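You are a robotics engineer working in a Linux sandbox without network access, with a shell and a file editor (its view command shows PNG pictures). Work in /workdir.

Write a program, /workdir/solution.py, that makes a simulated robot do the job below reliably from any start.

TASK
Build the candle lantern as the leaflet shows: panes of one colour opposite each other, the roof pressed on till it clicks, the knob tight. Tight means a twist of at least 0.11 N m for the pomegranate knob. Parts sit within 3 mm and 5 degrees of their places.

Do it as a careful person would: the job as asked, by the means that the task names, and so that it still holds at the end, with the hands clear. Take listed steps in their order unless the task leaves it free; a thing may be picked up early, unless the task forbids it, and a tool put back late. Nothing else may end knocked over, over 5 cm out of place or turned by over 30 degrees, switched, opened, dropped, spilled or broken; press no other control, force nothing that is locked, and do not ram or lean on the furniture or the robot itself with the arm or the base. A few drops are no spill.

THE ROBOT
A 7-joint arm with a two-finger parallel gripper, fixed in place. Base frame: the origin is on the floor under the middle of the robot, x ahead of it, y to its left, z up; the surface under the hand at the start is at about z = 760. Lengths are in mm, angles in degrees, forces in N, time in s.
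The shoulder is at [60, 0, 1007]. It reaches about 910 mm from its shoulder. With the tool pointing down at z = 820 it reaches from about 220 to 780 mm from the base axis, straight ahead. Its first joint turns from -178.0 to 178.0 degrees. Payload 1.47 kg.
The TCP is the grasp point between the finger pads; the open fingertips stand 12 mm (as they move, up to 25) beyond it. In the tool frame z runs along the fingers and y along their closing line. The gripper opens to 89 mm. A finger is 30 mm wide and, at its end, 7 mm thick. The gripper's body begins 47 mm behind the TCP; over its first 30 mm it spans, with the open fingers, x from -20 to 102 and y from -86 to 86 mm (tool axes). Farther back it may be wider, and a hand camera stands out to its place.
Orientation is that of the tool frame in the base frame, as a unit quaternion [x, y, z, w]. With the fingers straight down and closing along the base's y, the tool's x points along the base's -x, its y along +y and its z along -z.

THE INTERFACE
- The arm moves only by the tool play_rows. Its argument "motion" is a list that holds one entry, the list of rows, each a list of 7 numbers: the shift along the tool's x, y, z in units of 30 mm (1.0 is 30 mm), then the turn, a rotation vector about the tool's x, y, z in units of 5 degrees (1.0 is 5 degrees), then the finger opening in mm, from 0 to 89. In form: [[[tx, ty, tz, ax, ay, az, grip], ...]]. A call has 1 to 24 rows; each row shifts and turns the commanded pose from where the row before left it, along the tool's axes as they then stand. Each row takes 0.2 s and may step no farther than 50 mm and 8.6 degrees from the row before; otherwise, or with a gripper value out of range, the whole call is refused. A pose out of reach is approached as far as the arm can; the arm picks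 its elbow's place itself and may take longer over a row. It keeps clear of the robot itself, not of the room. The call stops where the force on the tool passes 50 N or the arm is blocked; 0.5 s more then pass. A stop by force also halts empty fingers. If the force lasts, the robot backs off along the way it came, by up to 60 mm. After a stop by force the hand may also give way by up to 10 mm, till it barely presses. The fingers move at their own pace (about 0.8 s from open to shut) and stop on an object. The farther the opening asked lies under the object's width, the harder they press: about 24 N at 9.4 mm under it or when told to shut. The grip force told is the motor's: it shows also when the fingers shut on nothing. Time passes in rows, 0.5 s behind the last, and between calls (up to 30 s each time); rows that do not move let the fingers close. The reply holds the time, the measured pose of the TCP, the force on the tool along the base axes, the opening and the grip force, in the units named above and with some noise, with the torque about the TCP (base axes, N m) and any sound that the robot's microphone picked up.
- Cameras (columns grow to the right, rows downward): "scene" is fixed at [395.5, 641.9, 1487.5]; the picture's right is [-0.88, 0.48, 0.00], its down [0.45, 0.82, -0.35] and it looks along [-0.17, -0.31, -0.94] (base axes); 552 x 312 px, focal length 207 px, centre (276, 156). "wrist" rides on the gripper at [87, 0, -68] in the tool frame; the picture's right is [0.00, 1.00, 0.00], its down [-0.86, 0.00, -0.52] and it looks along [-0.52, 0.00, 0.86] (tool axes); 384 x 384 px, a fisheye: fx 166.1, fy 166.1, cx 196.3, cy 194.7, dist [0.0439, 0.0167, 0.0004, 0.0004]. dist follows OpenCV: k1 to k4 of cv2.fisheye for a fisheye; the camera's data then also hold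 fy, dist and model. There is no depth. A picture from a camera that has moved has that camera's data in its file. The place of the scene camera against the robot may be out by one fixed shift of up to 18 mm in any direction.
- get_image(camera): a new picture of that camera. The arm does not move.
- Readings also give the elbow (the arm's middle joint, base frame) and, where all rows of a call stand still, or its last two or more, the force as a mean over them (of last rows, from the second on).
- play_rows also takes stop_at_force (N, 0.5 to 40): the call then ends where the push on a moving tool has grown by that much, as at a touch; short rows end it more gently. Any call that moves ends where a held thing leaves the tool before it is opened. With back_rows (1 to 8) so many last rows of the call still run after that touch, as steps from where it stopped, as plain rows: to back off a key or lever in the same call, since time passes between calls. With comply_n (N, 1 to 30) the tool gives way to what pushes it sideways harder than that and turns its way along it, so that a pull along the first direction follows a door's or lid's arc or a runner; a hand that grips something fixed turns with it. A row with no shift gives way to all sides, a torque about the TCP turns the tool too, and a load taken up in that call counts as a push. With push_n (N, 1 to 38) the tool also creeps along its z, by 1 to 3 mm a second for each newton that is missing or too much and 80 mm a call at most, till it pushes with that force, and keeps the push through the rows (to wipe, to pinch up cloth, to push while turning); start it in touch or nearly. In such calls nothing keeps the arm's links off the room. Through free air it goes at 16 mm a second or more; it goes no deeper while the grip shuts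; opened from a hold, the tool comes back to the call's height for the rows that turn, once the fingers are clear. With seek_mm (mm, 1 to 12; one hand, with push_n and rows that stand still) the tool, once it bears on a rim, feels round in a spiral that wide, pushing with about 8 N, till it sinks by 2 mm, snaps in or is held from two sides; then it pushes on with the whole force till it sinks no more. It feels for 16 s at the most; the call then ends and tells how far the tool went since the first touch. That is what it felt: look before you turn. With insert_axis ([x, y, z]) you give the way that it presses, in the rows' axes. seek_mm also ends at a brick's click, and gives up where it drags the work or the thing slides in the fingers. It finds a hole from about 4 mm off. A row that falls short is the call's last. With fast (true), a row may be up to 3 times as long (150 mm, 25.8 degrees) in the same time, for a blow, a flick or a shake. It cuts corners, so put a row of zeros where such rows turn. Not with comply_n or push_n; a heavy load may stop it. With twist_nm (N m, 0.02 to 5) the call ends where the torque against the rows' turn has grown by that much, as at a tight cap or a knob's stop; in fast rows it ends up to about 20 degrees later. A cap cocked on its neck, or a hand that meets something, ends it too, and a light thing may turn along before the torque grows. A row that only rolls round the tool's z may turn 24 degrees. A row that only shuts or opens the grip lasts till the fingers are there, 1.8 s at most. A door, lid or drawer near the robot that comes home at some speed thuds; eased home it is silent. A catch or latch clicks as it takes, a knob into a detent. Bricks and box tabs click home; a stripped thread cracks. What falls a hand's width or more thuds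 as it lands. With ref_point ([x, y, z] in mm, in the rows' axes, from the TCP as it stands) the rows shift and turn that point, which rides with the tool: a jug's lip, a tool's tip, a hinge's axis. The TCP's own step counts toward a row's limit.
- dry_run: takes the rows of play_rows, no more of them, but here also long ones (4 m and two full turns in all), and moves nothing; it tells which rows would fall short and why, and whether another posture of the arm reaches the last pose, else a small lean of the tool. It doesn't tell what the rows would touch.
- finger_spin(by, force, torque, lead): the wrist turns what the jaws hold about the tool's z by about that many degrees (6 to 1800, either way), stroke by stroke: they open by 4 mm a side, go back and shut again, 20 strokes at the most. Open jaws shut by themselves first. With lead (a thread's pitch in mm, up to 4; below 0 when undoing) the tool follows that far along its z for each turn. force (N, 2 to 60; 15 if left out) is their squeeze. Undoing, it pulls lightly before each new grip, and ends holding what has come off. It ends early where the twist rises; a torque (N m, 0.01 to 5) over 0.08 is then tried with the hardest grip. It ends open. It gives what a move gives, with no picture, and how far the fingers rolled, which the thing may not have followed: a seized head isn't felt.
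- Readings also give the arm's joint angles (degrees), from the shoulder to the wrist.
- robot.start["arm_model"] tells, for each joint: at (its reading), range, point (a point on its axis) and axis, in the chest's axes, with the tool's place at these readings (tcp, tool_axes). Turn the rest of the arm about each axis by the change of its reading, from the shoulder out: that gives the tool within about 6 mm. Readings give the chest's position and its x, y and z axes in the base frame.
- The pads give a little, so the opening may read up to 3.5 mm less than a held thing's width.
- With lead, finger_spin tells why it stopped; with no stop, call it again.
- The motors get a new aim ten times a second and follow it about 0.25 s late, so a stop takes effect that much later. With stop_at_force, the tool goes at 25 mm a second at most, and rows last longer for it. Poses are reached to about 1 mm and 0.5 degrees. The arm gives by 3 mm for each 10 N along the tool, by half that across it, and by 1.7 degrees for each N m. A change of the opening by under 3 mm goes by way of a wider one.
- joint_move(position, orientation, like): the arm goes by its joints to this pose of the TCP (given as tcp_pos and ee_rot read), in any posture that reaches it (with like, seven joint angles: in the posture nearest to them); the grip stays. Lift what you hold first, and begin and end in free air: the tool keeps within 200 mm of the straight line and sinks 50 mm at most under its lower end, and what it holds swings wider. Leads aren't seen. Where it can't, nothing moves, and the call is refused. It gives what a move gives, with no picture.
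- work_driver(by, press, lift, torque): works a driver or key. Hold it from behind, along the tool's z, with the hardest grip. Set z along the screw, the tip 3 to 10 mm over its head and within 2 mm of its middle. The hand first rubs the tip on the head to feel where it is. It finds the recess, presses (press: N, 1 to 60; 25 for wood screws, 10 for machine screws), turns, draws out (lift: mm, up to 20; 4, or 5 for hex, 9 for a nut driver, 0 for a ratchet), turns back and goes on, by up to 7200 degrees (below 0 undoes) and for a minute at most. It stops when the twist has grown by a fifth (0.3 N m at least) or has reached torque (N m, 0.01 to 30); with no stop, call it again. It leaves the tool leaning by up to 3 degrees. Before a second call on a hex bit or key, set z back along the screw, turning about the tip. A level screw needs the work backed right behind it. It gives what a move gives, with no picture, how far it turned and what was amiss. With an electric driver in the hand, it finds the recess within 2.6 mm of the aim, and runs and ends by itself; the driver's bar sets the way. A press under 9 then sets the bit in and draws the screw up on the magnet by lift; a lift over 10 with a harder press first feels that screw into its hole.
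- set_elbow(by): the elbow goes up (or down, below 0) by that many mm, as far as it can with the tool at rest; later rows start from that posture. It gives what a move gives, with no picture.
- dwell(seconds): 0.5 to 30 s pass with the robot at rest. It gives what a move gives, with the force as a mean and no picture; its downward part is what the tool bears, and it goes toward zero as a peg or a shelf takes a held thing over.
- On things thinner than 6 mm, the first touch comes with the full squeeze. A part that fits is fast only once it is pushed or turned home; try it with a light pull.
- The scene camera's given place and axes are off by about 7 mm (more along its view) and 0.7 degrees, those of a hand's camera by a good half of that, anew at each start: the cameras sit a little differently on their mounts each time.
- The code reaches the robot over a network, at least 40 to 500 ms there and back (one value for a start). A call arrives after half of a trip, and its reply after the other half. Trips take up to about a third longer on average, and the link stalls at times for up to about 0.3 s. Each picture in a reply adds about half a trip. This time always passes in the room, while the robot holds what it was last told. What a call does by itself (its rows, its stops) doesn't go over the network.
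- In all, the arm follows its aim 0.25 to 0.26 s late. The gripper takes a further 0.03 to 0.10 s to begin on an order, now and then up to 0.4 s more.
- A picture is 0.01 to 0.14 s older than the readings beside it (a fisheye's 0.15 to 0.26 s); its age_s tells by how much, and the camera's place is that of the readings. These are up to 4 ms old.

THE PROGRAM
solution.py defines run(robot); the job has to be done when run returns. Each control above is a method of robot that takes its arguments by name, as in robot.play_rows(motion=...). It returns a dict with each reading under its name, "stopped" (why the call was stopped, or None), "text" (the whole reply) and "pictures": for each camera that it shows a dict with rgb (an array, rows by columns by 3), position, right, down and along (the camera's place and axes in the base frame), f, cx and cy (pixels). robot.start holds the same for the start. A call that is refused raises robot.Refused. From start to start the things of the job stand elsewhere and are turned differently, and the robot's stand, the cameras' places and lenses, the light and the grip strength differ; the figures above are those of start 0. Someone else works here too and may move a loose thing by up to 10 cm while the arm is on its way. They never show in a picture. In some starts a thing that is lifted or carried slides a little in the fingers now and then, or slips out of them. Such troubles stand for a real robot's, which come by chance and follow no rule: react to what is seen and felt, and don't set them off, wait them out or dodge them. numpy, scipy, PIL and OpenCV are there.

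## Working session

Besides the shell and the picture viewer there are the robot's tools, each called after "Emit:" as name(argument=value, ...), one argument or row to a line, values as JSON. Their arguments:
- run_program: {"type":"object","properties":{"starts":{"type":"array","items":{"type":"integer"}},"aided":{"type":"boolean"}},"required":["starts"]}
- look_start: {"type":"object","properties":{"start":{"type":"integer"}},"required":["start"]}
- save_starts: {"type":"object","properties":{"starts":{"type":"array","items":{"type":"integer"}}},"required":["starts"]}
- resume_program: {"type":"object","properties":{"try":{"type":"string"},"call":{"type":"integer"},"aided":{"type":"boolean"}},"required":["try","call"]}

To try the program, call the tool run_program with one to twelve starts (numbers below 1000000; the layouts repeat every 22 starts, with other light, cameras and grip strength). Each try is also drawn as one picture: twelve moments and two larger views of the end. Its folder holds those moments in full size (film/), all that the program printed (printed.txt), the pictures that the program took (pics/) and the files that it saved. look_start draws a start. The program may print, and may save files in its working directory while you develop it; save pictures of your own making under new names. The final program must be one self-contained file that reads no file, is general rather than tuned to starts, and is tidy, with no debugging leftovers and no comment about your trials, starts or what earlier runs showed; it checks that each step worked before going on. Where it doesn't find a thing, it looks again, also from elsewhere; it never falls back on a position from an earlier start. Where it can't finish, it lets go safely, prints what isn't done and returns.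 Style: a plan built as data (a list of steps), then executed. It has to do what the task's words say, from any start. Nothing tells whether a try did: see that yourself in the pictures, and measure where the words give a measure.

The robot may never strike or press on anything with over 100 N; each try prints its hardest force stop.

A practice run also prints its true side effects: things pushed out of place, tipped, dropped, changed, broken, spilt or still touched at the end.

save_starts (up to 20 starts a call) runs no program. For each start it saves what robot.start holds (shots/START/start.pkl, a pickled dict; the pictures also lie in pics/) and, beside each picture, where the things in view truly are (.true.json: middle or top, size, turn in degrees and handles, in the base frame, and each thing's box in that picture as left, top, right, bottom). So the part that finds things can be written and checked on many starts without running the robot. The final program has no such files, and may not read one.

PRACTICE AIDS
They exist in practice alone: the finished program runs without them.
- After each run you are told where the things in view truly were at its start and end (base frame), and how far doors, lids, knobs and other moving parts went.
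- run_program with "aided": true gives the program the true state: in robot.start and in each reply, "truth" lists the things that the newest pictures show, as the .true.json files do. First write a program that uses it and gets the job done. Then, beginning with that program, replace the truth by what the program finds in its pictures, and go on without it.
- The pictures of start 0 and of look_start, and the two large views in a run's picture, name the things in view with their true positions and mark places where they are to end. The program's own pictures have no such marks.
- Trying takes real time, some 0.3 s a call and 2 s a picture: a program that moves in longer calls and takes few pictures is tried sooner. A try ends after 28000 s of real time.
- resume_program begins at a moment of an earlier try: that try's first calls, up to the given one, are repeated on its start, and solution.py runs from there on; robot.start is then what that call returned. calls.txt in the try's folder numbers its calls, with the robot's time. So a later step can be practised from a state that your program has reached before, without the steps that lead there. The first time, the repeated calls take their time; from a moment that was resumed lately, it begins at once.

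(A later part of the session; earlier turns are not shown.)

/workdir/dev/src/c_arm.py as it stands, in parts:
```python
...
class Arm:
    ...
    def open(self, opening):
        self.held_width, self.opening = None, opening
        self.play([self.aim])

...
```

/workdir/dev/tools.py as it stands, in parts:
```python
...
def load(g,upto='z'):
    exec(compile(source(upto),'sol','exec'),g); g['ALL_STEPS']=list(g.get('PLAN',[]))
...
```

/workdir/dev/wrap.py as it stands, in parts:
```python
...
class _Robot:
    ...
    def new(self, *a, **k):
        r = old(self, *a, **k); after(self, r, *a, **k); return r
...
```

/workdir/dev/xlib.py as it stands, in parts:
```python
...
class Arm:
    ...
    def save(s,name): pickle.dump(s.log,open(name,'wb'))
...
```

Emit:
run_program(
  starts=[240,1,2,3,4,5,6,7,8,9,11,13],
  aided=true,
)

```text
start 240: the program ran to its end; ended at 332 s after 212 calls; force stops 0; side effects: none; picture: runs/046_start240/film.png
truly, at the start (base frame, mm): lantern frame middle [417.0, 212.0, 819.0], turned 71.0 degrees; lantern candle middle [282.0, -119.0, 790.0], turned 149.0 degrees; red glass pane middle [399.0, 411.0, 821.0], turned -86.0 degrees; green glass pane middle [457.0, 415.0, 821.0], turned -86.0 degrees; red glass pane middle [572.0, 423.0, 821.0], turned -86.0 degrees; green glass pane middle [515.0, 419.0, 821.0], turned -86.0 degrees; lantern roof middle [389.0, -171.0, 799.0], turned 179.0 degrees; pomegranate knob middle [343.0, 74.0, 780.0], turned 58.0 degrees; glass pane board middle [486.0, 417.0, 773.0], turned -86.0 degrees
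truly, at the end (base frame, mm): lantern frame middle [417.0, 212.0, 819.0], turned 71.0 degrees; lantern candle middle [282.0, -119.0, 790.0], turned 149.0 degrees; red glass pane middle [373.0, 228.0, 826.0], turned -108.0 degrees; green glass pane middle [392.0, 334.0, 779.0], turned -83.0 degrees; red glass pane middle [462.0, 198.0, 826.0], turned -109.0 degrees; green glass pane middle [515.0, 419.0, 821.0], turned -86.0 degrees; lantern roof middle [389.0, -171.0, 799.0], turned 179.0 degrees; pomegranate knob middle [343.0, 74.0, 780.0], turned 58.0 degrees; glass pane board middle [486.0, 417.0, 773.0], turned -86.0 degrees
[224] first green pane: the part slipped out of the fingers
[244] first green pane: there is no way to grip the first green pane as it lies
[254] first green pane: there is no way to grip the first green pane as it lies
[265] first green pane: there is no way to grip the first green pane as it lies
[275] first green pane: there is no way to grip the first green pane as it lies
[286] first green pane: there is no way to grip the first green pane as it lies
[296] first green pane: there is no way to grip the first green pane as it lies
[307] first green pane: there is no way to grip the first green pane as it lies
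[317] first green pane: there is no way to grip the first green pane as it lies
[328] first green pane: there is no way to grip the first green pane as it lies
[330] Stopped: the first green pane could not be fitted. Not done: first green pane, second green pane.

start 1: the program ran to its end; ended at 940 s after 469 calls; force stops 0; side effects: none; picture: runs/046_start1/film.png
truly, at the start (base frame, mm): lantern frame middle [360.0, 464.0, 819.0], turned 113.0 degrees; lantern candle middle [353.0, 290.0, 786.0], turned -113.0 degrees; red glass pane middle [112.0, 543.0, 821.0], turned -49.0 degrees; green glass pane middle [156.0, 581.0, 821.0], turned -49.0 degrees; red glass pane middle [243.0, 658.0, 821.0], turned -49.0 degrees; green glass pane middle [200.0, 620.0, 821.0], turned -49.0 degrees; lantern roof middle [562.0, 304.0, 802.0], turned 116.0 degrees; pomegranate knob middle [210.0, 346.0, 780.0], turned 79.0 degrees; lantern roof board middle [559.0, 226.0, 764.0], turned -50.0 degrees; lantern leaflet middle [703.0, 516.0, 893.0], turned -48.0 degrees
truly, at the end (base frame, mm): 
[185] second red pane: the part slipped out of the fingers
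[372] first green pane: the part slipped out of the fingers
[676] second green pane: the part slipped out of the fingers
[750] second green pane: the second green pane did not come to rest in its seat

start 2: the program ran to its end; ended at 501 s after 301 calls; force stops 0; side effects: none; picture: runs/046_start2/film.png
truly, at the start (base frame, mm): lantern frame middle [278.0, 380.0, 819.0], turned -178.0 degrees; lantern candle middle [425.0, 340.0, 786.0], turned 102.0 degrees; red glass pane middle [80.0, 545.0, 821.0], turned -46.0 degrees; green glass pane middle [122.0, 585.0, 821.0], turned -46.0 degrees; red glass pane middle [205.0, 666.0, 821.0], turned -46.0 degrees; green glass pane middle [164.0, 626.0, 821.0], turned -46.0 degrees; lantern roof middle [491.0, 197.0, 802.0], turned -49.0 degrees; pomegranate knob middle [322.0, 241.0, 780.0], turned -158.0 degrees; glass pane board middle [143.0, 606.0, 773.0], turned -46.0 degrees
truly, at the end (base frame, mm): lantern frame middle [278.0, 380.0, 819.0], turned -178.0 degrees; lantern candle middle [425.0, 340.0, 786.0], turned 102.0 degrees; red glass pane middle [230.0, 378.0, 826.0], turned -88.0 degrees; green glass pane middle [280.0, 333.0, 826.0], turned -178.0 degrees; red glass pane middle [325.0, 381.0, 826.0], turned -88.0 degrees; green glass pane middle [244.0, 580.0, 775.0], turned -44.0 degrees; lantern roof middle [491.0, 197.0, 802.0], turned -49.0 degrees; pomegranate knob middle [322.0, 241.0, 780.0], turned -158.0 degrees; glass pane board middle [143.0, 606.0, 773.0], turned -46.0 degrees; silicone spatula middle [425.0, 843.0, 854.0], turned 118.0 degrees; glass measuring jug middle [443.0, 827.0, 809.0], turned -87.0 degrees; craft stick middle [112.0,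 853.0, 761.0], turned -46.0 degrees; craft stick middle [136.0, 871.0, 761.0], turned -43.0 degrees; craft stick middle [95.0, 852.0, 761.0], turned -47.0 degrees; craft stick middle [110.0, 875.0, 761.0], turned -45.0 degrees
[283] second green pane: the part slipped out of the fingers
[352] second green pane: the second green pane did not come to rest in its seat
[413] second green pane: the part slipped out of the fingers
[437] second green pane: there is no way to grip the second green pane as it lies
[448] second green pane: there is no way to grip the second green pane as it lies
[457] second green pane: there is no way to grip the second green pane as it lies
[467] second green pane: there is no way to grip the second green pane as it lies
[477] second green pane: there is no way to grip the second green pane as it lies
[487] second green pane: there is no way to grip the second green pane as it lies
[497] second green pane: there is no way to grip the second green pane as it lies
[499] Stopped: the second green pane could not be fitted. Not done: second green pane.

start 3: the program ran to its end; ended at 761 s after 437 calls; force stops 0; side effects: none; picture: runs/046_start3/film.png
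truly, at the start (base frame, mm): lantern frame middle [331.0, 533.0, 819.0], turned 137.0 degrees; lantern candle middle [175.0, 461.0, 786.0], turned -96.0 degrees; red glass pane middle [49.0, 601.0, 821.0], turned -55.0 degrees; green glass pane middle [97.0, 634.0, 821.0], turned -55.0 degrees; red glass pane middle [192.0, 700.0, 821.0], turned -55.0 degrees; green glass pane middle [145.0, 667.0, 821.0], turned -55.0 degrees; lantern roof middle [431.0, 347.0, 802.0], turned -132.0 degrees; pomegranate knob middle [359.0, 234.0, 789.0], turned -74.0 degrees; lantern roof board middle [436.0, 326.0, 764.0], turned -48.0 degrees; spoon rest middle [703.0, 322.0, 774.0], turned 39.0 degrees; sponge middle [675.0, -3.0, 776.0]
truly, at the end (base frame, mm): lantern frame middle [331.0, 533.0, 819.0], turned 137.0 degrees; lantern candle middle [175.0, 461.0, 786.0], turned -96.0 degrees; red glass pane middle [297.0, 566.0, 826.0], turned -133.0 degrees; green glass pane middle [299.0, 499.0, 826.0], turned 137.0 degrees; red glass pane middle [365.0, 500.0, 826.0], turned 47.0 degrees; green glass pane middle [363.0, 568.0, 826.0], turned -43.0 degrees; lantern roof middle [431.0, 347.0, 802.0], turned -132.0 degrees; pomegranate knob middle [359.0, 234.0, 789.0], turned -74.0 degrees; lantern leaflet middle [601.0, 623.0, 893.0], turned -40.0 degrees; lantern roof board middle [436.0, 326.0, 764.0], turned -48.0 degrees; spoon rest middle [703.0, 322.0, 774.0], turned 39.0 degrees; glass measuring jug middle [408.0, 933.0, 809.0], turned -87.0 degrees; silicone spatula middle [390.0, 949.0, 854.0], turned 118.0 degrees
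[166] second red pane: the part slipped out of the fingers
[346] first green pane: the part slipped out of the fingers

start 4: the program ran to its end; ended at 536 s after 327 calls; force stops 0; side effects: none; picture: runs/046_start4/film.png
truly, at the start (base frame, mm): lantern frame middle [275.0, 403.0, 819.0], turned -58.0 degrees; lantern candle middle [264.0, 556.0, 786.0], turned 54.0 degrees; red glass pane middle [60.0, 612.0, 821.0], turned -40.0 degrees; green glass pane middle [98.0, 656.0, 821.0], turned -40.0 degrees; red glass pane middle [173.0, 744.0, 821.0], turned -40.0 degrees; green glass pane middle [135.0, 700.0, 821.0], turned -40.0 degrees; lantern roof middle [541.0, 319.0, 802.0], turned -32.0 degrees; pomegranate knob middle [611.0, 122.0, 780.0], turned -76.0 degrees; lantern roof board middle [493.0, 324.0, 764.0], turned -43.0 degrees; lantern leaflet middle [656.0, 598.0, 893.0], turned -41.0 degrees
truly, at the end (base frame, mm): 
[253] first green pane: the part slipped out of the fingers
[355] second green pane: the part slipped out of the fingers
[387] second green pane: the hand met something above the second green pane

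start 5: the program ran to its end; ended at 386 s after 249 calls; force stops 0; side effects: none; picture: runs/046_start5/film.png
truly, at the start (base frame, mm): lantern frame middle [253.0, 418.0, 819.0], turned -170.0 degrees; lantern candle middle [288.0, 190.0, 786.0], turned 137.0 degrees; red glass pane middle [7.0, 624.0, 821.0], turned -71.0 degrees; green glass pane middle [62.0, 643.0, 821.0], turned -71.0 degrees; red glass pane middle [171.0, 682.0, 821.0], turned -71.0 degrees; green glass pane middle [116.0, 662.0, 821.0], turned -71.0 degrees; lantern roof middle [469.0, 284.0, 802.0], turned 48.0 degrees; pomegranate knob middle [378.0, 364.0, 789.0], turned -157.0 degrees; glass pane board middle [89.0, 653.0, 773.0], turned -71.0 degrees
truly, at the end (base frame, mm): lantern frame middle [253.0, 418.0, 819.0], turned -170.0 degrees; lantern candle middle [288.0, 190.0, 786.0], turned 137.0 degrees; red glass pane middle [207.0, 411.0, 826.0], turned -80.0 degrees; green glass pane middle [261.0, 371.0, 826.0], turned -170.0 degrees; red glass pane middle [299.0, 426.0, 826.0], turned -80.0 degrees; green glass pane middle [245.0, 465.0, 826.0], turned -170.0 degrees; lantern roof middle [469.0, 284.0, 802.0], turned 48.0 degrees; pomegranate knob middle [378.0, 364.0, 789.0], turned -157.0 degrees; glass pane board middle [88.0, 653.0, 773.0], turned -71.0 degrees

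start 6: the program ran to its end; ended at 357 s after 197 calls; force stops 0; side effects: none; picture: runs/046_start6/film.png
truly, at the start (base frame, mm): lantern frame middle [325.0, 449.0, 819.0], turned -43.0 degrees; lantern candle middle [298.0, 200.0, 786.0], turned -97.0 degrees; red glass pane middle [46.0, 530.0, 821.0], turned -45.0 degrees; green glass pane middle [87.0, 571.0, 821.0], turned -45.0 degrees; red glass pane middle [170.0, 652.0, 821.0], turned -45.0 degrees; green glass pane middle [129.0, 612.0, 821.0], turned -45.0 degrees; lantern roof middle [524.0, 57.0, 793.0], turned -153.0 degrees; pomegranate knob middle [219.0, 372.0, 780.0], turned -106.0 degrees; lantern roof board middle [477.0, 306.0, 764.0], turned -45.0 degrees
truly, at the end (base frame, mm): lantern frame middle [325.0, 449.0, 819.0], turned -43.0 degrees; lantern candle middle [298.0, 200.0, 786.0], turned -97.0 degrees; red glass pane middle [290.0, 481.0, 826.0], turned -133.0 degrees; green glass pane middle [167.0, 542.0, 819.0], turned -56.0 degrees; red glass pane middle [359.0, 418.0, 826.0], turned -133.0 degrees; green glass pane middle [130.0, 613.0, 821.0], turned -45.0 degrees; lantern roof middle [524.0, 57.0, 793.0], turned -153.0 degrees; pomegranate knob middle [219.0, 372.0, 780.0], turned -106.0 degrees; sponge middle [675.0, -74.0, 776.0]; candle snuffer middle [798.0, -150.0, 775.0], turned -141.0 degrees; trivet middle [891.0, 29.0, 769.0], turned -40.0 degrees; spoon rest middle [703.0, 251.0, 774.0], turned 39.0 degrees
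[253] first green pane: the part slipped out of the fingers
[353] Stopped: the first green pane is nowhere to be seen. Not done: first green pane, second green pane.

start 7: the program ran to its end; ended at 425 s after 240 calls; force stops 0; side effects: none; picture: runs/046_start7/film.png
truly, at the start (base frame, mm): lantern frame middle [559.0, 287.0, 819.0], turned 5.0 degrees; lantern candle middle [419.0, 19.0, 795.0], turned -125.0 degrees; red glass pane middle [405.0, 509.0, 821.0], turned -93.0 degrees; green glass pane middle [463.0, 507.0, 821.0], turned -93.0 degrees; red glass pane middle [579.0, 501.0, 821.0], turned -93.0 degrees; green glass pane middle [521.0, 504.0, 821.0], turned -93.0 degrees; lantern roof middle [526.0, 130.0, 800.0], turned -11.0 degrees; pomegranate knob middle [450.0, 331.0, 780.0], turned -142.0 degrees; lantern roof board middle [487.0, 19.0, 764.0], turned -98.0 degrees; spoon rest middle [675.0, -220.0, 774.0], turned -6.0 degrees; sponge middle [425.0, -430.0, 776.0]
truly, at the end (base frame, mm): lantern frame middle [559.0, 287.0, 819.0], turned 5.0 degrees; lantern candle middle [419.0, 19.0, 795.0], turned -125.0 degrees; red glass pane middle [555.0, 333.0, 826.0], turned 5.0 degrees; green glass pane middle [463.0, 507.0, 821.0], turned -93.0 degrees; red glass pane middle [637.0, 501.0, 775.0], turned -93.0 degrees; green glass pane middle [521.0, 504.0, 821.0], turned -93.0 degrees; lantern roof middle [526.0, 130.0, 800.0], turned -11.0 degrees; pomegranate knob middle [450.0, 331.0, 780.0], turned -142.0 degrees; glass pane board middle [492.0, 505.0, 773.0], turned -93.0 degrees; silicone spatula middle [897.0, 445.0, 854.0], turned 73.0 degrees; craft stick middle [683.0, 674.0, 761.0],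 turned -92.0 degrees; craft stick middle [670.0, 685.0, 761.0], turned -92.0 degrees; craft stick middle [712.0, 669.0, 761.0], turned -88.0 degrees; craft stick middle [697.0, 691.0, 761.0], turned -90.0 degrees; glass measuring jug middle [898.0, 421.0, 809.0], turned -132.0 degrees; craft stick middle [737.0, 697.0, 761.0], turned -81.0 degrees
[98] first red pane: the part slipped out of the fingers
[298] second red pane: the part slipped out of the fingers
[331] second red pane: there is no way to grip the second red pane as it lies
[342] second red pane: there is no way to grip the second red pane as it lies
[353] second red pane: there is no way to grip the second red pane as it lies
[364] second red pane: there is no way to grip the second red pane as it lies
[375] second red pane: there is no way to grip the second red pane as it lies
[386] second red pane: there is no way to grip the second red pane as it lies
[397] second red pane: there is no way to grip the second red pane as it lies
[408] second red pane: there is no way to grip the second red pane as it lies
[419] second red pane: there is no way to grip the second red pane as it lies
[422] Stopped: the second red pane could not be fitted. Not done: second red pane, first green pane, second green pane.

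start 8: the program ran to its end; ended at 708 s after 355 calls; force stops 0; side effects: none; picture: runs/046_start8/film.png
truly, at the start (base frame, mm): lantern frame middle [408.0, 193.0, 819.0], turned 116.0 degrees; lantern candle middle [337.0, -212.0, 790.0], turned 74.0 degrees; red glass pane middle [356.0, 463.0, 821.0], turned -88.0 degrees; green glass pane middle [414.0, 466.0, 821.0], turned -88.0 degrees; red glass pane middle [530.0, 471.0, 821.0], turned -88.0 degrees; green glass pane middle [472.0, 468.0, 821.0], turned -88.0 degrees; lantern roof middle [490.0, -100.0, 802.0], turned -82.0 degrees; pomegranate knob middle [453.0, 39.0, 775.0], turned 159.0 degrees; glass pane board middle [443.0, 467.0, 773.0], turned -88.0 degrees
truly, at the end (base frame, mm): lantern frame middle [408.0, 194.0, 819.0], turned 116.0 degrees; lantern candle middle [337.0, -212.0, 790.0], turned 74.0 degrees; red glass pane middle [387.0, 237.0, 826.0], turned -154.0 degrees; green glass pane middle [365.0, 173.0, 826.0], turned -64.0 degrees; red glass pane middle [428.0, 152.0, 826.0], turned 26.0 degrees; green glass pane middle [450.0, 215.0, 826.0], turned -64.0 degrees; lantern roof middle [490.0, -100.0, 802.0], turned -82.0 degrees; pomegranate knob middle [453.0, 39.0, 775.0], turned 159.0 degrees; lantern roof board middle [445.0, -90.0, 764.0], turned -90.0 degrees; lantern leaflet middle [767.0, 6.0, 893.0], turned -94.0 degrees
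[186] second red pane: the part slipped out of the fingers
[402] first green pane: the part slipped out of the fingers
[535] second green pane: the part slipped out of the fingers

start 9: the program ran to its end; ended at 780 s after 405 calls; force stops 0; side effects: none; picture: runs/046_start9/film.png
truly, at the start (base frame, mm): lantern frame middle [443.0, 158.0, 819.0], turned 141.0 degrees; lantern candle middle [379.0, 12.0, 786.0], turned -69.0 degrees; red glass pane middle [363.0, 401.0, 821.0], turned -88.0 degrees; green glass pane middle [421.0, 404.0, 821.0], turned -88.0 degrees; red glass pane middle [537.0, 409.0, 821.0], turned -88.0 degrees; green glass pane middle [479.0, 406.0, 821.0], turned -88.0 degrees; lantern roof middle [504.0, -76.0, 802.0], turned 156.0 degrees; pomegranate knob middle [430.0, -211.0, 789.0], turned -29.0 degrees; glass pane board middle [450.0, 405.0, 773.0], turned -88.0 degrees
truly, at the end (base frame, mm): lantern frame middle [495.0, 146.0, 819.0], turned 146.0 degrees; lantern candle middle [379.0, 12.0, 786.0], turned -69.0 degrees; red glass pane middle [456.0, 172.0, 826.0], turned -124.0 degrees; green glass pane middle [469.0, 107.0, 826.0], turned 146.0 degrees; red glass pane middle [533.0, 120.0, 826.0], turned 56.0 degrees; green glass pane middle [521.0, 185.0, 826.0], turned 146.0 degrees; lantern roof middle [504.0, -76.0, 802.0], turned 156.0 degrees; pomegranate knob middle [430.0, -211.0, 789.0], turned -29.0 degrees; glass pane board middle [443.0, 404.0, 773.0], turned -88.0 degrees; silicone spatula middle [847.0, 345.0, 854.0], turned 73.0 degrees; craft stick middle [633.0, 574.0, 761.0], turned -92.0 degrees; glass measuring jug middle [848.0, 321.0, 809.0], turned -132.0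 degrees; craft stick middle [620.0, 585.0, 761.0], turned -92.0 degrees; craft stick middle [662.0, 569.0, 761.0], turned -88.0 degrees; craft stick middle [647.0, 591.0, 761.0], turned -90.0 degrees
[181] second red pane: the part slipped out of the fingers
[476] first green pane: the part slipped out of the fingers
[598] second green pane: the part slipped out of the fingers

start 11: the program ran to its end; ended at 694 s after 384 calls; force stops 0; side effects: lantern pane1 was dropped, not set down; lantern pane3 was dropped, not set down; picture: runs/046_start11/film.png
truly, at the start (base frame, mm): lantern frame middle [423.0, 246.0, 819.0], turned 0.0 degrees; lantern candle middle [405.0, 22.0, 795.0], turned 99.0 degrees; red glass pane middle [369.0, 454.0, 821.0], turned -74.0 degrees; green glass pane middle [425.0, 470.0, 821.0], turned -74.0 degrees; red glass pane middle [536.0, 501.0, 821.0], turned -74.0 degrees; green glass pane middle [481.0, 485.0, 821.0], turned -74.0 degrees; lantern roof middle [380.0, -106.0, 802.0], turned -87.0 degrees; pomegranate knob middle [390.0, 127.0, 780.0], turned -37.0 degrees
truly, at the end (base frame, mm): lantern frame middle [423.0, 246.0, 819.0], turned 0.0 degrees; lantern candle middle [405.0, 22.0, 795.0], turned 99.0 degrees; red glass pane middle [422.0, 293.0, 826.0], turned -180.0 degrees; green glass pane middle [375.0, 245.0, 826.0], turned 90.0 degrees; red glass pane middle [423.0, 199.0, 826.0], turned -179.0 degrees; green glass pane middle [469.0, 246.0, 826.0], turned 90.0 degrees; lantern roof middle [380.0, -106.0, 802.0], turned -87.0 degrees; pomegranate knob middle [390.0, 127.0, 780.0], turned -37.0 degrees; lantern leaflet middle [753.0, 60.0, 893.0], turned -90.0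 degrees; lantern roof board middle [445.0, -40.0, 764.0], turned -90.0 degrees; glass pane board middle [450.0, 476.0, 773.0], turned -74.0 degrees
[97] first red pane: the part slipped out of the fingers
[334] first green pane: the part slipped out of the fingers
[532] second green pane: the part slipped out of the fingers

start 13: the program ran to its end; ended at 445 s after 253 calls; force stops 0; side effects: none; picture: runs/046_start13/film.png
truly, at the start (base frame, mm): lantern frame middle [297.0, 296.0, 819.0], turned -36.0 degrees; lantern candle middle [386.0, 230.0, 786.0], turned 134.0 degrees; red glass pane middle [97.0, 495.0, 821.0], turned -63.0 degrees; green glass pane middle [149.0, 522.0, 821.0], turned -63.0 degrees; red glass pane middle [252.0, 575.0, 821.0], turned -63.0 degrees; green glass pane middle [200.0, 549.0, 821.0], turned -63.0 degrees; lantern roof middle [585.0, 51.0, 799.0], turned 128.0 degrees; pomegranate knob middle [444.0, 274.0, 775.0], turned 18.0 degrees; lantern roof board middle [520.0, 181.0, 764.0], turned -45.0 degrees; lantern leaflet middle [685.0, 492.0, 893.0], turned -38.0 degrees; glass pane board middle [175.0, 535.0, 773.0], turned -63.0 degrees
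truly, at the end (base frame, mm): lantern frame middle [297.0, 296.0, 819.0], turned -36.0 degrees; lantern candle middle [386.0, 230.0, 786.0], turned 134.0 degrees; red glass pane middle [259.0, 324.0, 826.0], turned -126.0 degrees; green glass pane middle [269.0, 258.0, 826.0], turned 144.0 degrees; red glass pane middle [335.0, 269.0, 826.0], turned -126.0 degrees; green glass pane middle [325.0, 334.0, 826.0], turned 144.0 degrees; lantern roof middle [585.0, 51.0, 799.0], turned 128.0 degrees; pomegranate knob middle [444.0, 274.0, 775.0], turned 18.0 degrees; glass pane board middle [176.0, 536.0, 773.0], turned -63.0 degrees
[278] second green pane: the part slipped out of the fingers
```

```bash
cd /workdir; for s in 240 2 6 7 4; do echo "=== $s"; awk '/INJECT/{f=1} f' runs/046_start$s/log.txt | grep -v "elbow\|rack err\|no way$" | cut -c1-190 | head -$([ $s = 2 -o $s = 7 ] && echo 44 || ([ $s = 4 ] && echo 0 || echo 18)); done
```

```text
=== 240
[219] INJECT first green pane [447.3 353.  991.6]
[222]    heard thud [446.1, 352.8, 991.7]
[224] first green pane: the part slipped out of the fingers
[233]  #23 first green pane 0.73 [393.2 333.8 777.6] y97.2 t88.3 (err [ 1.2 -0.2 -1.4] y-83 t91); []
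[244]  #25 lantern True [-0.2 -1.  -0. ]
[244]  #25 first green pane 0.76 [392.7 333.8 777.5] y97.1 t88.5 (err [ 0.7 -0.2 -1.5] y-83 t91); []
[244] first green pane: there is no way to grip the first green pane as it lies
[254]  #27 first green pane 0.76 [392.9 334.  778.4] y97.2 t88.5 (err [ 0.9  0.  -0.6] y-83 t91); []
[254] first green pane: there is no way to grip the first green pane as it lies
[265]  #29 first green pane 0.76 [393.  334.1 778.2] y97.2 t88.4 (err [ 1.   0.1 -0.8] y-83 t91); []
[265] first green pane: there is no way to grip the first green pane as it lies
[275]  #31 first green pane 0.76 [392.8 334.  778.4] y97.2 t88.4 (err [ 0.8 -0.  -0.6] y-83 t91); []
[275] first green pane: there is no way to grip the first green pane as it lies
[286]  #33 first green pane 0.77 [392.9 334.3 778.8] y97.2 t88.4 (err [ 0.9  0.3 -0.2] y-83 t91); []
[286] first green pane: there is no way to grip the first green pane as it lies
[296]  #35 first green pane 0.76 [392.8 334.1 778.4] y97.2 t88.4 (err [ 0.8  0.1 -0.6] y-83 t91); []
[296] first green pane: there is no way to grip the first green pane as it lies
[307]  #37 first green pane 0.76 [393.1 334.1 778.9] y97.1 t88.6 (err [ 1.1  0.1 -0.1] y-83 t91); []
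=== 2
[279] INJECT second green pane [199.6 558.2 993.9]
[281]    heard thud [199.0, 557.8, 994.1]
[283] second green pane: the part slipped out of the fingers
[292]  #28 second green pane 0.76 [241.3 581.8 777.5] y139.4 t88.3 (err [0.3 0.8 1.5] y-41 t88); []
[303]  #30 second green pane 0.74 [241.2 581.6 776.7] y139.2 t88.2 (err [0.2 0.6 0.7] y-41 t88); []
[303]   way [618.4  71.8 791.5 -17.9  26.8 -19.7] [670.1  78.3 834.3 -34.6 -34.1  49.4] [ -0.  -15.2  64.8] 84.0
[334]  #31 hold [-2.3  0.3  1.4] [ 0.7 -0.6 -0.5] true [-0.6  0.4 -0.3] 0
[349]    touch [-0.9 -0.5  4.4] 3
[351]    touch [ 1.4 -1.1  9.2] 8
[352]    touch [ 1.2 -1.9 25.3] 4
[352] second green pane: the second green pane did not come to rest in its seat
[360]    SWING [94.1, -25.1, -2.6, 138.8, -73.1, 43.5, 95.9] [ 480.7   78.3 1102.1  -35.9  -34.5   50.1] -> [78.3, -5.0, 0.0, 97.4, 0.2, 87.5, -0.4] [ 449.6   78.5 1120.     0.2    0.2    0.
[371]  #32 hold [0.5 0.1 0.1] [-0.2  1.  -0. ] true [ 1.  -0.  -0.7] 87
[379]    touch [1.9 0.7 7.3] 2.5
[394]  #34 second green pane 0.75 [244.1 583.6 776.7] y139.7 t88.1 (err [1.1 0.6 0.7] y-40 t88); []
[394]   way [610.4  72.1 791.1 -17.8  26.4 -19.9] [669.8  78.3 822.3 -34.6 -34.1  49.4] [ -0.  -15.2  52.8] 84.0
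[413]    stopped stopped in row 4: the held thing left the tool; the commanded pose is now the measured one [247.4, 582.2, 817.2] 0.0
[413] second green pane: the part slipped out of the fingers
[427]  #36 second green pane 0.76 [244.6 581.3 777.3] y135.5 t90.3 (err [0.6 1.3 2.3] y-44 t90); []
[437]  #38 second green pane 0.75 [244.2 580.8 775. ] y135.6 t90.0 (err [ 0.2  0.8 -0. ] y-44 t90); []
[437] second green pane: there is no way to grip the second green pane as it lies
[448]  #40 second green pane 0.75 [244.3 580.8 775.4] y135.6 t89.8 (err [0.3 0.8 0.4] y-44 t90); []
[448] second green pane: there is no way to grip the second green pane as it lies
[457]  #42 second green pane 0.75 [244.4 580.8 775.3] y135.6 t89.9 (err [0.4 0.8 0.3] y-44 t90); []
[457] second green pane: there is no way to grip the second green pane as it lies
[467]  #44 second green pane 0.75 [244.4 580.9 775.5] y135.6 t89.8 (err [0.4 0.9 0.5] y-44 t90); []
[467] second green pane: there is no way to grip the second green pane as it lies
[477]  #46 second green pane 0.75 [244.  580.6 775.1] y135.6 t89.7 (err [0.  0.6 0.1] y-44 t90); []
[477] second green pane: there is no way to grip the second green pane as it lies
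[487]  #48 second green pane 0.75 [244.2 580.7 775.5] y135.6 t89.6 (err [0.2 0.7 0.5] y-44 t90); []
[487] second green pane: there is no way to grip the second green pane as it lies
[497]  #50 second green pane 0.75 [244.3 580.9 775.5] y135.6 t89.8 (err [0.3 0.9 0.5] y-44 t90); []
[497] second green pane: there is no way to grip the second green pane as it lies
[499] Stopped: the second green pane could not be fitted. Not done: second green pane.
[501] cpu 30 real 695
=== 6
[249] INJECT first green pane [153.8 533.6 988.3]
[251]    heard thud [154.9, 534.1, 989.1]
[253] first green pane: the part slipped out of the fingers
[264]  #23 first green pane []
[301]  #29 first green pane 0.50 [671.  -77.  775.4] y53.2 t88.9 (err [ 504.  -619.   -43.6] y-56 t16); []
[353]  #36 first green pane 0.51 [671.  -76.8 775.7] y53.4 t89.0 (err [ 504.  -618.8  -43.3] y-56 t16); []
[353] Stopped: the first green pane is nowhere to be seen. Not done: first green pane, second green pane.
[357] cpu 26 real 453
=== 7
[95] INJECT first red pane [407.4 506.9 942.8]
[98] first red pane: the part slipped out of the fingers
[109]  #13 first red pane 0.87 [329.3 512.9 765.4] y85.0 t100.9 (err [ 1.3 -1.1  0.4] y-95 t100); []
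[121]  #15 first red pane 0.94 [328.7 512.7 764.7] y85.0 t100.7 (err [ 0.7 -1.3 -0.3] y-95 t100); [0.67]
[121]   way [571.2  64.2 777.2 -69.7 -47.1  18.8] [606.8  57.1 837.8 120.4 -43.1  25.3] [-0.  16.  69.4] 84.0
[168]  #16 hold [-0.2  0.4  1.5] [-1.2 -3.4 -0.2] true [0.  0.8 0.6] 4
[184]    touch [-0.8 -0.5  7.9] 3
[190]    stopped stopped in row 2: it sank and bears again, or is held from two sides; the commanded pose i [389.1, 513.1, 844.2] 84.0
[190]    seek [ 2.5 -2. ] [389.5 512.2 843.9]
[193]    touch [-0.4 -0.2 10.1] 4
[202]    SWING [73.5, -9.7, 2.8, 117.1, -48.8, 71.1, -84.6] [ 482.    57.2 1100.4  119.6  -41.    22.3] -> [59.9, -4.5, -2.7, 96.7, -0.1, 87.8, 0.3] [ 449.8   57.  1119.7   -0.1    0.1   -0.
[211]  #18 first red pane 0.87 [406.6 506.6 820.7] y87.3 t2.3 (err [ 0.6 -0.4 -0.3] y87 t2); [0.79]
[231]  #19 hold [0. 0. 0.] [-0.  0. -0.] true [-0.7 -0.9  4.3] 0
[257]    touch [ 0.9 -0.6 15.3] 4
[268]    seat 0.72
[268]  #21 in place? True [555.3 332.5 825.5] y4.9 t0.3 (err [ 0.3 -0.5 -0.5] y5 t0)
[268] first red pane: in place
[277]  #23 second red pane 0.83 [579.1 500.3 820.9] y87.5 t0.1 (err [ 0.1 -0.7 -0.1] y-93 t0); []
[277]   way [720.5  43.9 862.8  43.5   6.9   7.2] [557.1  25.5 867.5 -20.5  -3.5   9.4] [-0.7  0.  93.9] 3.0
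[294] INJECT second red pane [575.7 503.9 946.2]
[298] second red pane: the part slipped out of the fingers
[309]  #25 second red pane 0.94 [636.1 500.4 775.4] y87.5 t106.1 (err [-0.9 -0.6  0.4] y-93 t105); []
[321]  #27 second red pane 0.94 [636.6 500.3 775.5] y87.3 t105.1 (err [-0.4 -0.7  0.5] y-93 t105); []
[331]  #29 lantern True [ 0.2 -0.8 -0.1]
[331]  #29 second red pane 0.96 [636.5 500.3 775.6] y87.4 t105.4 (err [-0.5 -0.7  0.6] y-93 t105); []
[331] second red pane: there is no way to grip the second red pane as it lies
[342]  #31 second red pane 0.96 [636.6 500.6 775. ] y87.4 t105.5 (err [-0.4 -0.4  0. ] y-93 t105); []
[342] second red pane: there is no way to grip the second red pane as it lies
[353]  #33 second red pane 0.96 [636.6 500.5 774.8] y87.3 t105.5 (err [-0.4 -0.5 -0.2] y-93 t105); []
[353] second red pane: there is no way to grip the second red pane as it lies
[364]  #35 second red pane 0.96 [636.7 500.2 775.1] y87.4 t105.6 (err [-0.3 -0.8  0.1] y-93 t105); []
[364] second red pane: there is no way to grip the second red pane as it lies
[375]  #37 second red pane 0.96 [636.6 500.3 775.7] y87.4 t105.5 (err [-0.4 -0.7  0.7] y-93 t105); []
[375] second red pane: there is no way to grip the second red pane as it lies
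[386]  #39 second red pane 0.96 [636.6 500.3 776.1] y87.4 t105.3 (err [-0.4 -0.7  1.1] y-93 t105); []
[386] second red pane: there is no way to grip the second red pane as it lies
[397]  #41 second red pane 0.96 [636.6 500.3 775.3] y87.4 t105.4 (err [-0.4 -0.7  0.3] y-93 t105); []
[397] second red pane: there is no way to grip the second red pane as it lies
[408]  #43 second red pane 0.96 [636.5 500.3 775.3] y87.4 t105.5 (err [-0.5 -0.7  0.3] y-93 t105); []
[408] second red pane: there is no way to grip the second red pane as it lies
[419]  #45 second red pane 0.96 [636.6 500.3 775.2] y87.4 t105.4 (err [-0.4 -0.7  0.2] y-93 t105); []
[419] second red pane: there is no way to grip the second red pane as it lies
[422] Stopped: the second red pane could not be fitted. Not done: second red pane, first green pane, second green pane.
[425] cpu 36 real 532
=== 4
```

```bash
cd /workdir && for s in 1 3 4 8 9 11 13; do echo "=== $s"; grep -A9 "INJECT" runs/046_start$s/log.txt | grep " #.* pane 0\|  way" | cut -c1-170; done
```

```text
=== 1
[199]  #18 second red pane 0.90 [129.8 564.7 828.7] y131.3 t35.4 (err [-1.2 -0.3 -0.3] y-49 t35); []
[212]  #20 second red pane 0.86 [130.3 565.  827.9] y131.2 t34.5 (err [-0.7 -0.  -1.1] y-49 t35); []
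[212]   way [571.   82.8 836.6 -41.6  -0.5   0.2] [543.3  84.9 830.4 -43.7 -24.2  25.3] [-0.  -3.2 60.5] 84.0
[383]  #30 first green pane 0.78 [133.2 484.4 783.3] y176.7 t71.4 (err [-0.8  0.4  0.3] y-3 t108); []
[396]  #32 first green pane 0.80 [133.2 484.2 783.3] y-3.1 t108.5 (err [-0.8  0.2  0.3] y-3 t108); []
[409]  #34 first green pane 0.80 [133.1 484.1 783.1] y176.9 t71.7 (err [-0.9  0.1  0.1] y-3 t108); [0.5, 0.4]
[409]   way [509.2  81.8 796.    3.5  -9.8 -20.8] [584.5  81.1 845.  -39.8 -32.   38.4] [-0. -6. 75.] 84.0
[688]  #49 second green pane 0.94 [159.2 584.  789. ] y130.0 t91.0 (err [-0.8  1.   1. ] y-50 t90); [0.38, 0.38]
[700]  #51 second green pane 0.87 [158.6 583.4 787. ] y129.7 t90.2 (err [-1.4  0.4 -1. ] y-50 t90); [0.43]
[700]   way [601.6  79.6 802.2 -40.2  18.4 -23.5] [669.6  75.3 834.2 -34.  -33.5  49.8] [ -0.  -15.2  64.8] 84.0
=== 3
[177]  #18 second red pane 0.91 [169.1 682.  828.2] y125.0 t33.7 (err [ 0.1 -1.  -0.8] y-55 t35); []
[189]  #20 second red pane 0.87 [169.7 682.2 829.7] y125.1 t34.1 (err [ 0.7 -0.8  0.7] y-55 t35); [0.38]
[189]   way [689.5  81.  838.5 -45.9   0.4  -0.9] [598.3  91.2 828.9 123.7 -29.1  19.4] [-0.   3.2 60.5] 84.0
[357]  #30 first green pane 0.95 [ 53.5 603.1 787.9] y125.2 t89.9 (err [ 1.5  0.1 -0.1] y-55 t90); [0.53, 0.44]
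[369]  #32 first green pane 0.90 [ 53.1 603.2 787.8] y125.2 t90.1 (err [ 1.1  0.2 -0.2] y-55 t90); [0.47]
[369]   way [587.8  92.9 799.7 122.4 -33.9  21.3] [627.5  87.4 848.6 -52.4 -39.6  30.5] [ -0.  -12.   80.1] 84.0
=== 4
[263]  #27 first green pane 0.62 [102.  655.1 821. ] y139.7 t0.8 (err [ 0.   2.1 -0. ] y-40 t0); []
[274]  #29 first green pane 0.88 [102.1 653.4 821. ] y139.7 t0.3 (err [ 0.1  0.4 -0. ] y-40 t0); []
[364]  #36 second green pane 0.76 [223.2 505.9 769.6] y60.6 t83.3 (err [1.2 0.9 0.6] y-120 t84); []
[375]  #38 second green pane 0.79 [222.9 505.9 769.5] y60.6 t83.5 (err [0.9 0.9 0.5] y-120 t84); []
[375]   way [532.3  72.2 784.1  79.2 -30.3  -9. ] [646.5  87.4 819.9 -37.5 -39.6  51.6] [ -0.  -14.6  50.8] 84.0
=== 8
[164]  #16 second red pane 0.87 [530.8 470.4 821.3] y92.5 t0.1 (err [ 0.8 -0.6  0.3] y-88 t0); []
[199]  #18 second red pane 0.95 [583.6 469.7 775.2] y92.5 t106.1 (err [ 0.6 -0.3 -0.8] y-87 t106); [0.36]
[213]  #20 second red pane 0.94 [583.9 469.8 776.7] y92.5 t106.0 (err [ 0.9 -0.2  0.7] y-87 t106); [0.38]
[225]  #22 second red pane 0.96 [583.9 469.5 775.8] y92.3 t106.3 (err [ 0.9 -0.5 -0.2] y-87 t106); []
[225]   way [698.1  42.2 789.5 -40.   -8.3  11. ] [542.6  58.3 830.2 124.1 -49.7  33.7] [-0.  11.2 62.5] 84.0
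[414]  #32 first green pane 0.66 [414.  472.4 820.4] y92.4 t0.8 (err [-0.   0.4 -0.6] y-87 t0); []
[427]  #34 first green pane 0.89 [414.4 471.4 821.4] y92.3 t0.3 (err [ 0.4 -0.6  0.4] y-87 t0); []
[547]  #41 second green pane 0.79 [356.8 313.5 765.6] y11.5 t95.0 (err [-0.2 -1.5 -0.4] y12 t95); []
[561]  #43 second green pane 0.79 [357.  313.8 766.1] y11.5 t95.3 (err [ 0.  -1.2  0.1] y12 t95); []
[561]   way [437.3  47.6 781.6  53.7 -16.5 -10.8] [575.8  53.8 831.9 -51.3 -50.8  40.6] [ -0.  -14.6  62.8] 84.0
=== 9
[160]  #16 second red pane 0.87 [537.6 409.2 821.1] y92.5 t0.1 (err [0.6 0.2 0.1] y-88 t0); []
[192]  #18 second red pane 0.91 [508.1 416.2 829.1] y92.3 t33.7 (err [0.1 1.2 0.1] y-88 t35); []
[204]  #20 second red pane 0.37 [496.5 411.2 811. ] y102.3 t28.7 (err [-11.5  -3.8 -18. ] y-88 t35); []
[212]  #22 second red pane 0.47 [485.  413.7 847.9] y91.7 t12.4 (err [-23.   -1.3  18.9] y-88 t35); []
[224]  #24 second red pane 0.58 [509.  405.4 809.7] y97.8 t34.6 (err [  1.   -9.6 -19.3] y-88 t35); []
[489]  #44 first green pane 0.66 [413.1 412.4 820.8] y92.5 t0.1 (err [ 1.1  0.4 -0.2] y-88 t0); []
[502]  #46 first green pane 0.86 [412.8 413.1 821. ] y92.5 t0.3 (err [0.8 1.1 0. ] y-88 t0); []
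[610]  #53 second green pane 0.95 [420.1 411.1 788.2] y90.3 t88.3 (err [0.1 1.1 0.2] y-90 t90); [0.49, 0.47]
[623]  #55 second green pane 0.90 [420.8 410.7 788.7] y90.1 t89.6 (err [0.8 0.7 0.7] y-90 t90); []
[623]   way [558.2  47.4 804.8 -47.2  29.1 -26.8] [610.   42.  838.6 -39.5 -31.8  38.6] [ -0.  -16.   69.4] 84.0
=== 11
[107]  #13 first red pane 0.92 [396.6 463.7 827.6] y106.1 t33.9 (err [ 0.6  0.7 -1.4] y-74 t35); []
[119]  #15 first red pane 0.86 [395.9 464.3 827.2] y105.9 t34.4 (err [-0.1  1.3 -1.8] y-74 t35); []
[119]   way [573.2  54.1 838.  -38.2  -9.6  12.3] [544.9  56.2 829.3 -40.2 -32.3  38.2] [-0. -6. 61.] 84.0
[313]  #28 first green pane 0.88 [423.8 469.7 821.2] y106.2 t0.5 (err [-0.2  0.7  0.2] y-74 t0); []
[344]  #30 first green pane 0.89 [370.  458.3 788.9] y89.2 t89.4 (err [0.  0.3 0.9] y-91 t90); [0.41]
[356]  #32 first green pane 0.92 [370.  458.2 788.5] y89.2 t90.3 (err [0.  0.2 0.5] y-91 t90); []
[356]   way [536.7  58.7 804.3 120.5 -34.8  20.3] [581.3  53.2 852.3 -37.1 -30.1  39.9] [ -0.  -16.   83.4] 84.0
[542]  #42 second green pane 0.80 [350.9 493.3 789.8] y31.3 t89.9 (err [0.9 0.3 1.8] y-149 t90); []
[553]  #44 second green pane 0.57 [362.8 490.3 775.5] y121.6 t74.8 (err [ 12.8  -2.7 -12.5] y-149 t90); []
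[565]  #46 second green pane 0.79 [350.4 493.5 788.5] y31.3 t90.2 (err [0.4 0.5 0.5] y-149 t90); []
[565]   way [584.4  61.6 791.3  59.5 -34.6 -19.7] [638.9  49.3 845.2 -33.2 -27.4  41.9] [-0.  -2.7 76.2] 84.0
=== 13
[288]  #28 second green pane 0.79 [353.3 534.6 766.2] y79.2 t95.0 (err [ 0.3 -1.4 -1.8] y-101 t94); []
[299]  #30 second green pane 0.82 [353.6 534.7 767.1] y79.2 t94.6 (err [ 0.6 -1.3 -0.9] y-101 t94); []
[299]   way [615.2  60.  781.2 -71.8  31.9 -13.9] [594.4  72.5 833.1 -45.1 -42.5  42.3] [ -0.  -15.2  64.8] 84.0
```

```bash
cd /workdir && python3 - <<'EOF'
import pickle
from PIL import Image, ImageDraw
items=[('046_start240',24),('046_start240',25),('046_start6',22),('046_start6',23),('046_start2',37),('046_start9',19),('046_start9',20),('046_start7',27)]
sheet=Image.new('RGB',(4*440,2*440))
for i,(r,k) in enumerate(items):
    L=pickle.load(open(f'runs/{r}/log.pkl','rb'))
    im=Image.fromarray(L[k]['rgb']).crop((42,0,342,300)).resize((440,440),Image.LANCZOS)
    ImageDraw.Draw(im).text((4,4),f'{r} #{k}',fill='yellow'); sheet.paste(im,(440*(i%4),440*(i//4)))
sheet.save('dev/v046.png')
EOF
awk '/INJECT/{f=1} f' runs/046_start9/log.txt | grep -v "elbow\|no way$" | cut -c1-190 | head -44
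```

```text
[102] INJECT first red pane [362.1 405.4 906.5]
[113]  #12 hold [0. 0. 0.] [-0.  0.  0.] true [-3.7  0.7 25.2] 1
[137]    touch [2.1 2.1 6. ] 8
[139]    touch [ 2.  2. 36.] 4
[151]    seat 0.78
[151]  #14 in place? True [456.2 172.7 826.1] y55.8 t0.1 (err [0.2 0.7 0.1] y-124 t0)
[151] first red pane: in place
[160]    rack err [-0.5  0.6] 0.4 moved [-0.4  0.2]
[160]  #16 second red pane 0.87 [537.6 409.2 821.1] y92.5 t0.1 (err [0.6 0.2 0.1] y-88 t0); []
[177] INJECT second red pane [538.4 408.7 941.8]
[181] second red pane: the part slipped out of the fingers
[192]  #18 second red pane 0.91 [508.1 416.2 829.1] y92.3 t33.7 (err [0.1 1.2 0.1] y-88 t35); []
[204]    rack err [-0.7  0.7] 0.4 moved [-0.1 -0.1]
[204]  #20 second red pane 0.37 [496.5 411.2 811. ] y102.3 t28.7 (err [-11.5  -3.8 -18. ] y-88 t35); []
[212]    rack err [-0.6  0.7] 0.4 moved [-0.1  0. ]
[212]  #22 second red pane 0.47 [485.  413.7 847.9] y91.7 t12.4 (err [-23.   -1.3  18.9] y-88 t35); []
[224]    rack err [-0.6  0.5] 0.5 moved [0.  0.2]
[224]  #24 second red pane 0.58 [509.  405.4 809.7] y97.8 t34.6 (err [  1.   -9.6 -19.3] y-88 t35); []
[269]    rack err [-0.6  0.7] 0.5 moved [-0.5 -0.1]
[269]  #30 second red pane 0.94 [508.1 415.8 829.1] y92.2 t34.6 (err [0.1 0.8 0.1] y-88 t35); [0.53]
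[269]   way [609.6  43.  837.9 -40.8   0.6  -0. ] [501.8  53.2 829.4 129.3 -27.1  22.1] [-0.   3.2 60.5] 84.0
[307]  #31 hold [-0.7 -0.   1.2] [-0.   0.  -0.3] true [ 0.3 -0.6 -0.5] 0
[307]    rack err [-0.6  1. ] 0.3 moved [ 0.  -0.3]
[324]    touch [0.3 1.3 7.2] 3
[343]    seek [-3.4 -3.7] [356.7 404.1 832.8]
[347]    touch [-5.2  4.7  9.9] 4
[364]  #33 second red pane 0.79 [355.  403.  820.9] y92.6 t0.5 (err [ 0.   1.  -0.1] y92 t0); []
[386]  #34 hold [0. 0. 0.] [ 0. -0. -0.] true [-1.1 -0.  -0.9] 0
[408]    touch [-0.2  0.7 17. ] 4
[421]    seat 0.80
[421]  #36 in place? True [533.9 121.2 825.7] y-124.2 t0.0 (err [ 0.9  1.2 -0.3] y56 t0)
[421] second red pane: in place
[431]  #38 first green pane 0.52 [425.8 398.5 820.8] y92.3 t0.2 (err [12.8 -5.5 -0.2] y-88 t0); []
[442]  #40 first green pane 0.73 [412.9 405.8 821.6] y92.7 t0.6 (err [-0.1  1.8  0.6] y-88 t0); []
[455]    rack err [-0.3  0.2] 0.4 moved [-0.2 -0.4]
[455]  #42 first green pane 0.87 [413.2 404.6 820.9] y92.6 t0.4 (err [ 0.2  0.6 -0.1] y-88 t0); []
[472] INJECT first green pane [411.4 408.  911.3]
[476] first green pane: the part slipped out of the fingers
[489]  #44 first green pane 0.66 [413.1 412.4 820.8] y92.5 t0.1 (err [ 1.1  0.4 -0.2] y-88 t0); []
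[502]    rack err [-0.4  0.3] 0.5 moved [-0.2 -0.3]
[502]  #46 first green pane 0.86 [412.8 413.1 821. ] y92.5 t0.3 (err [0.8 1.1 0. ] y-88 t0); []
[527]  #47 hold [0. 0. 0.] [ 0. -0.  0.] true [0.2 0.6 0.1] 0
[552]    touch [ 0.4 -0.3 11. ] 4
[565]    seat 0.82
```

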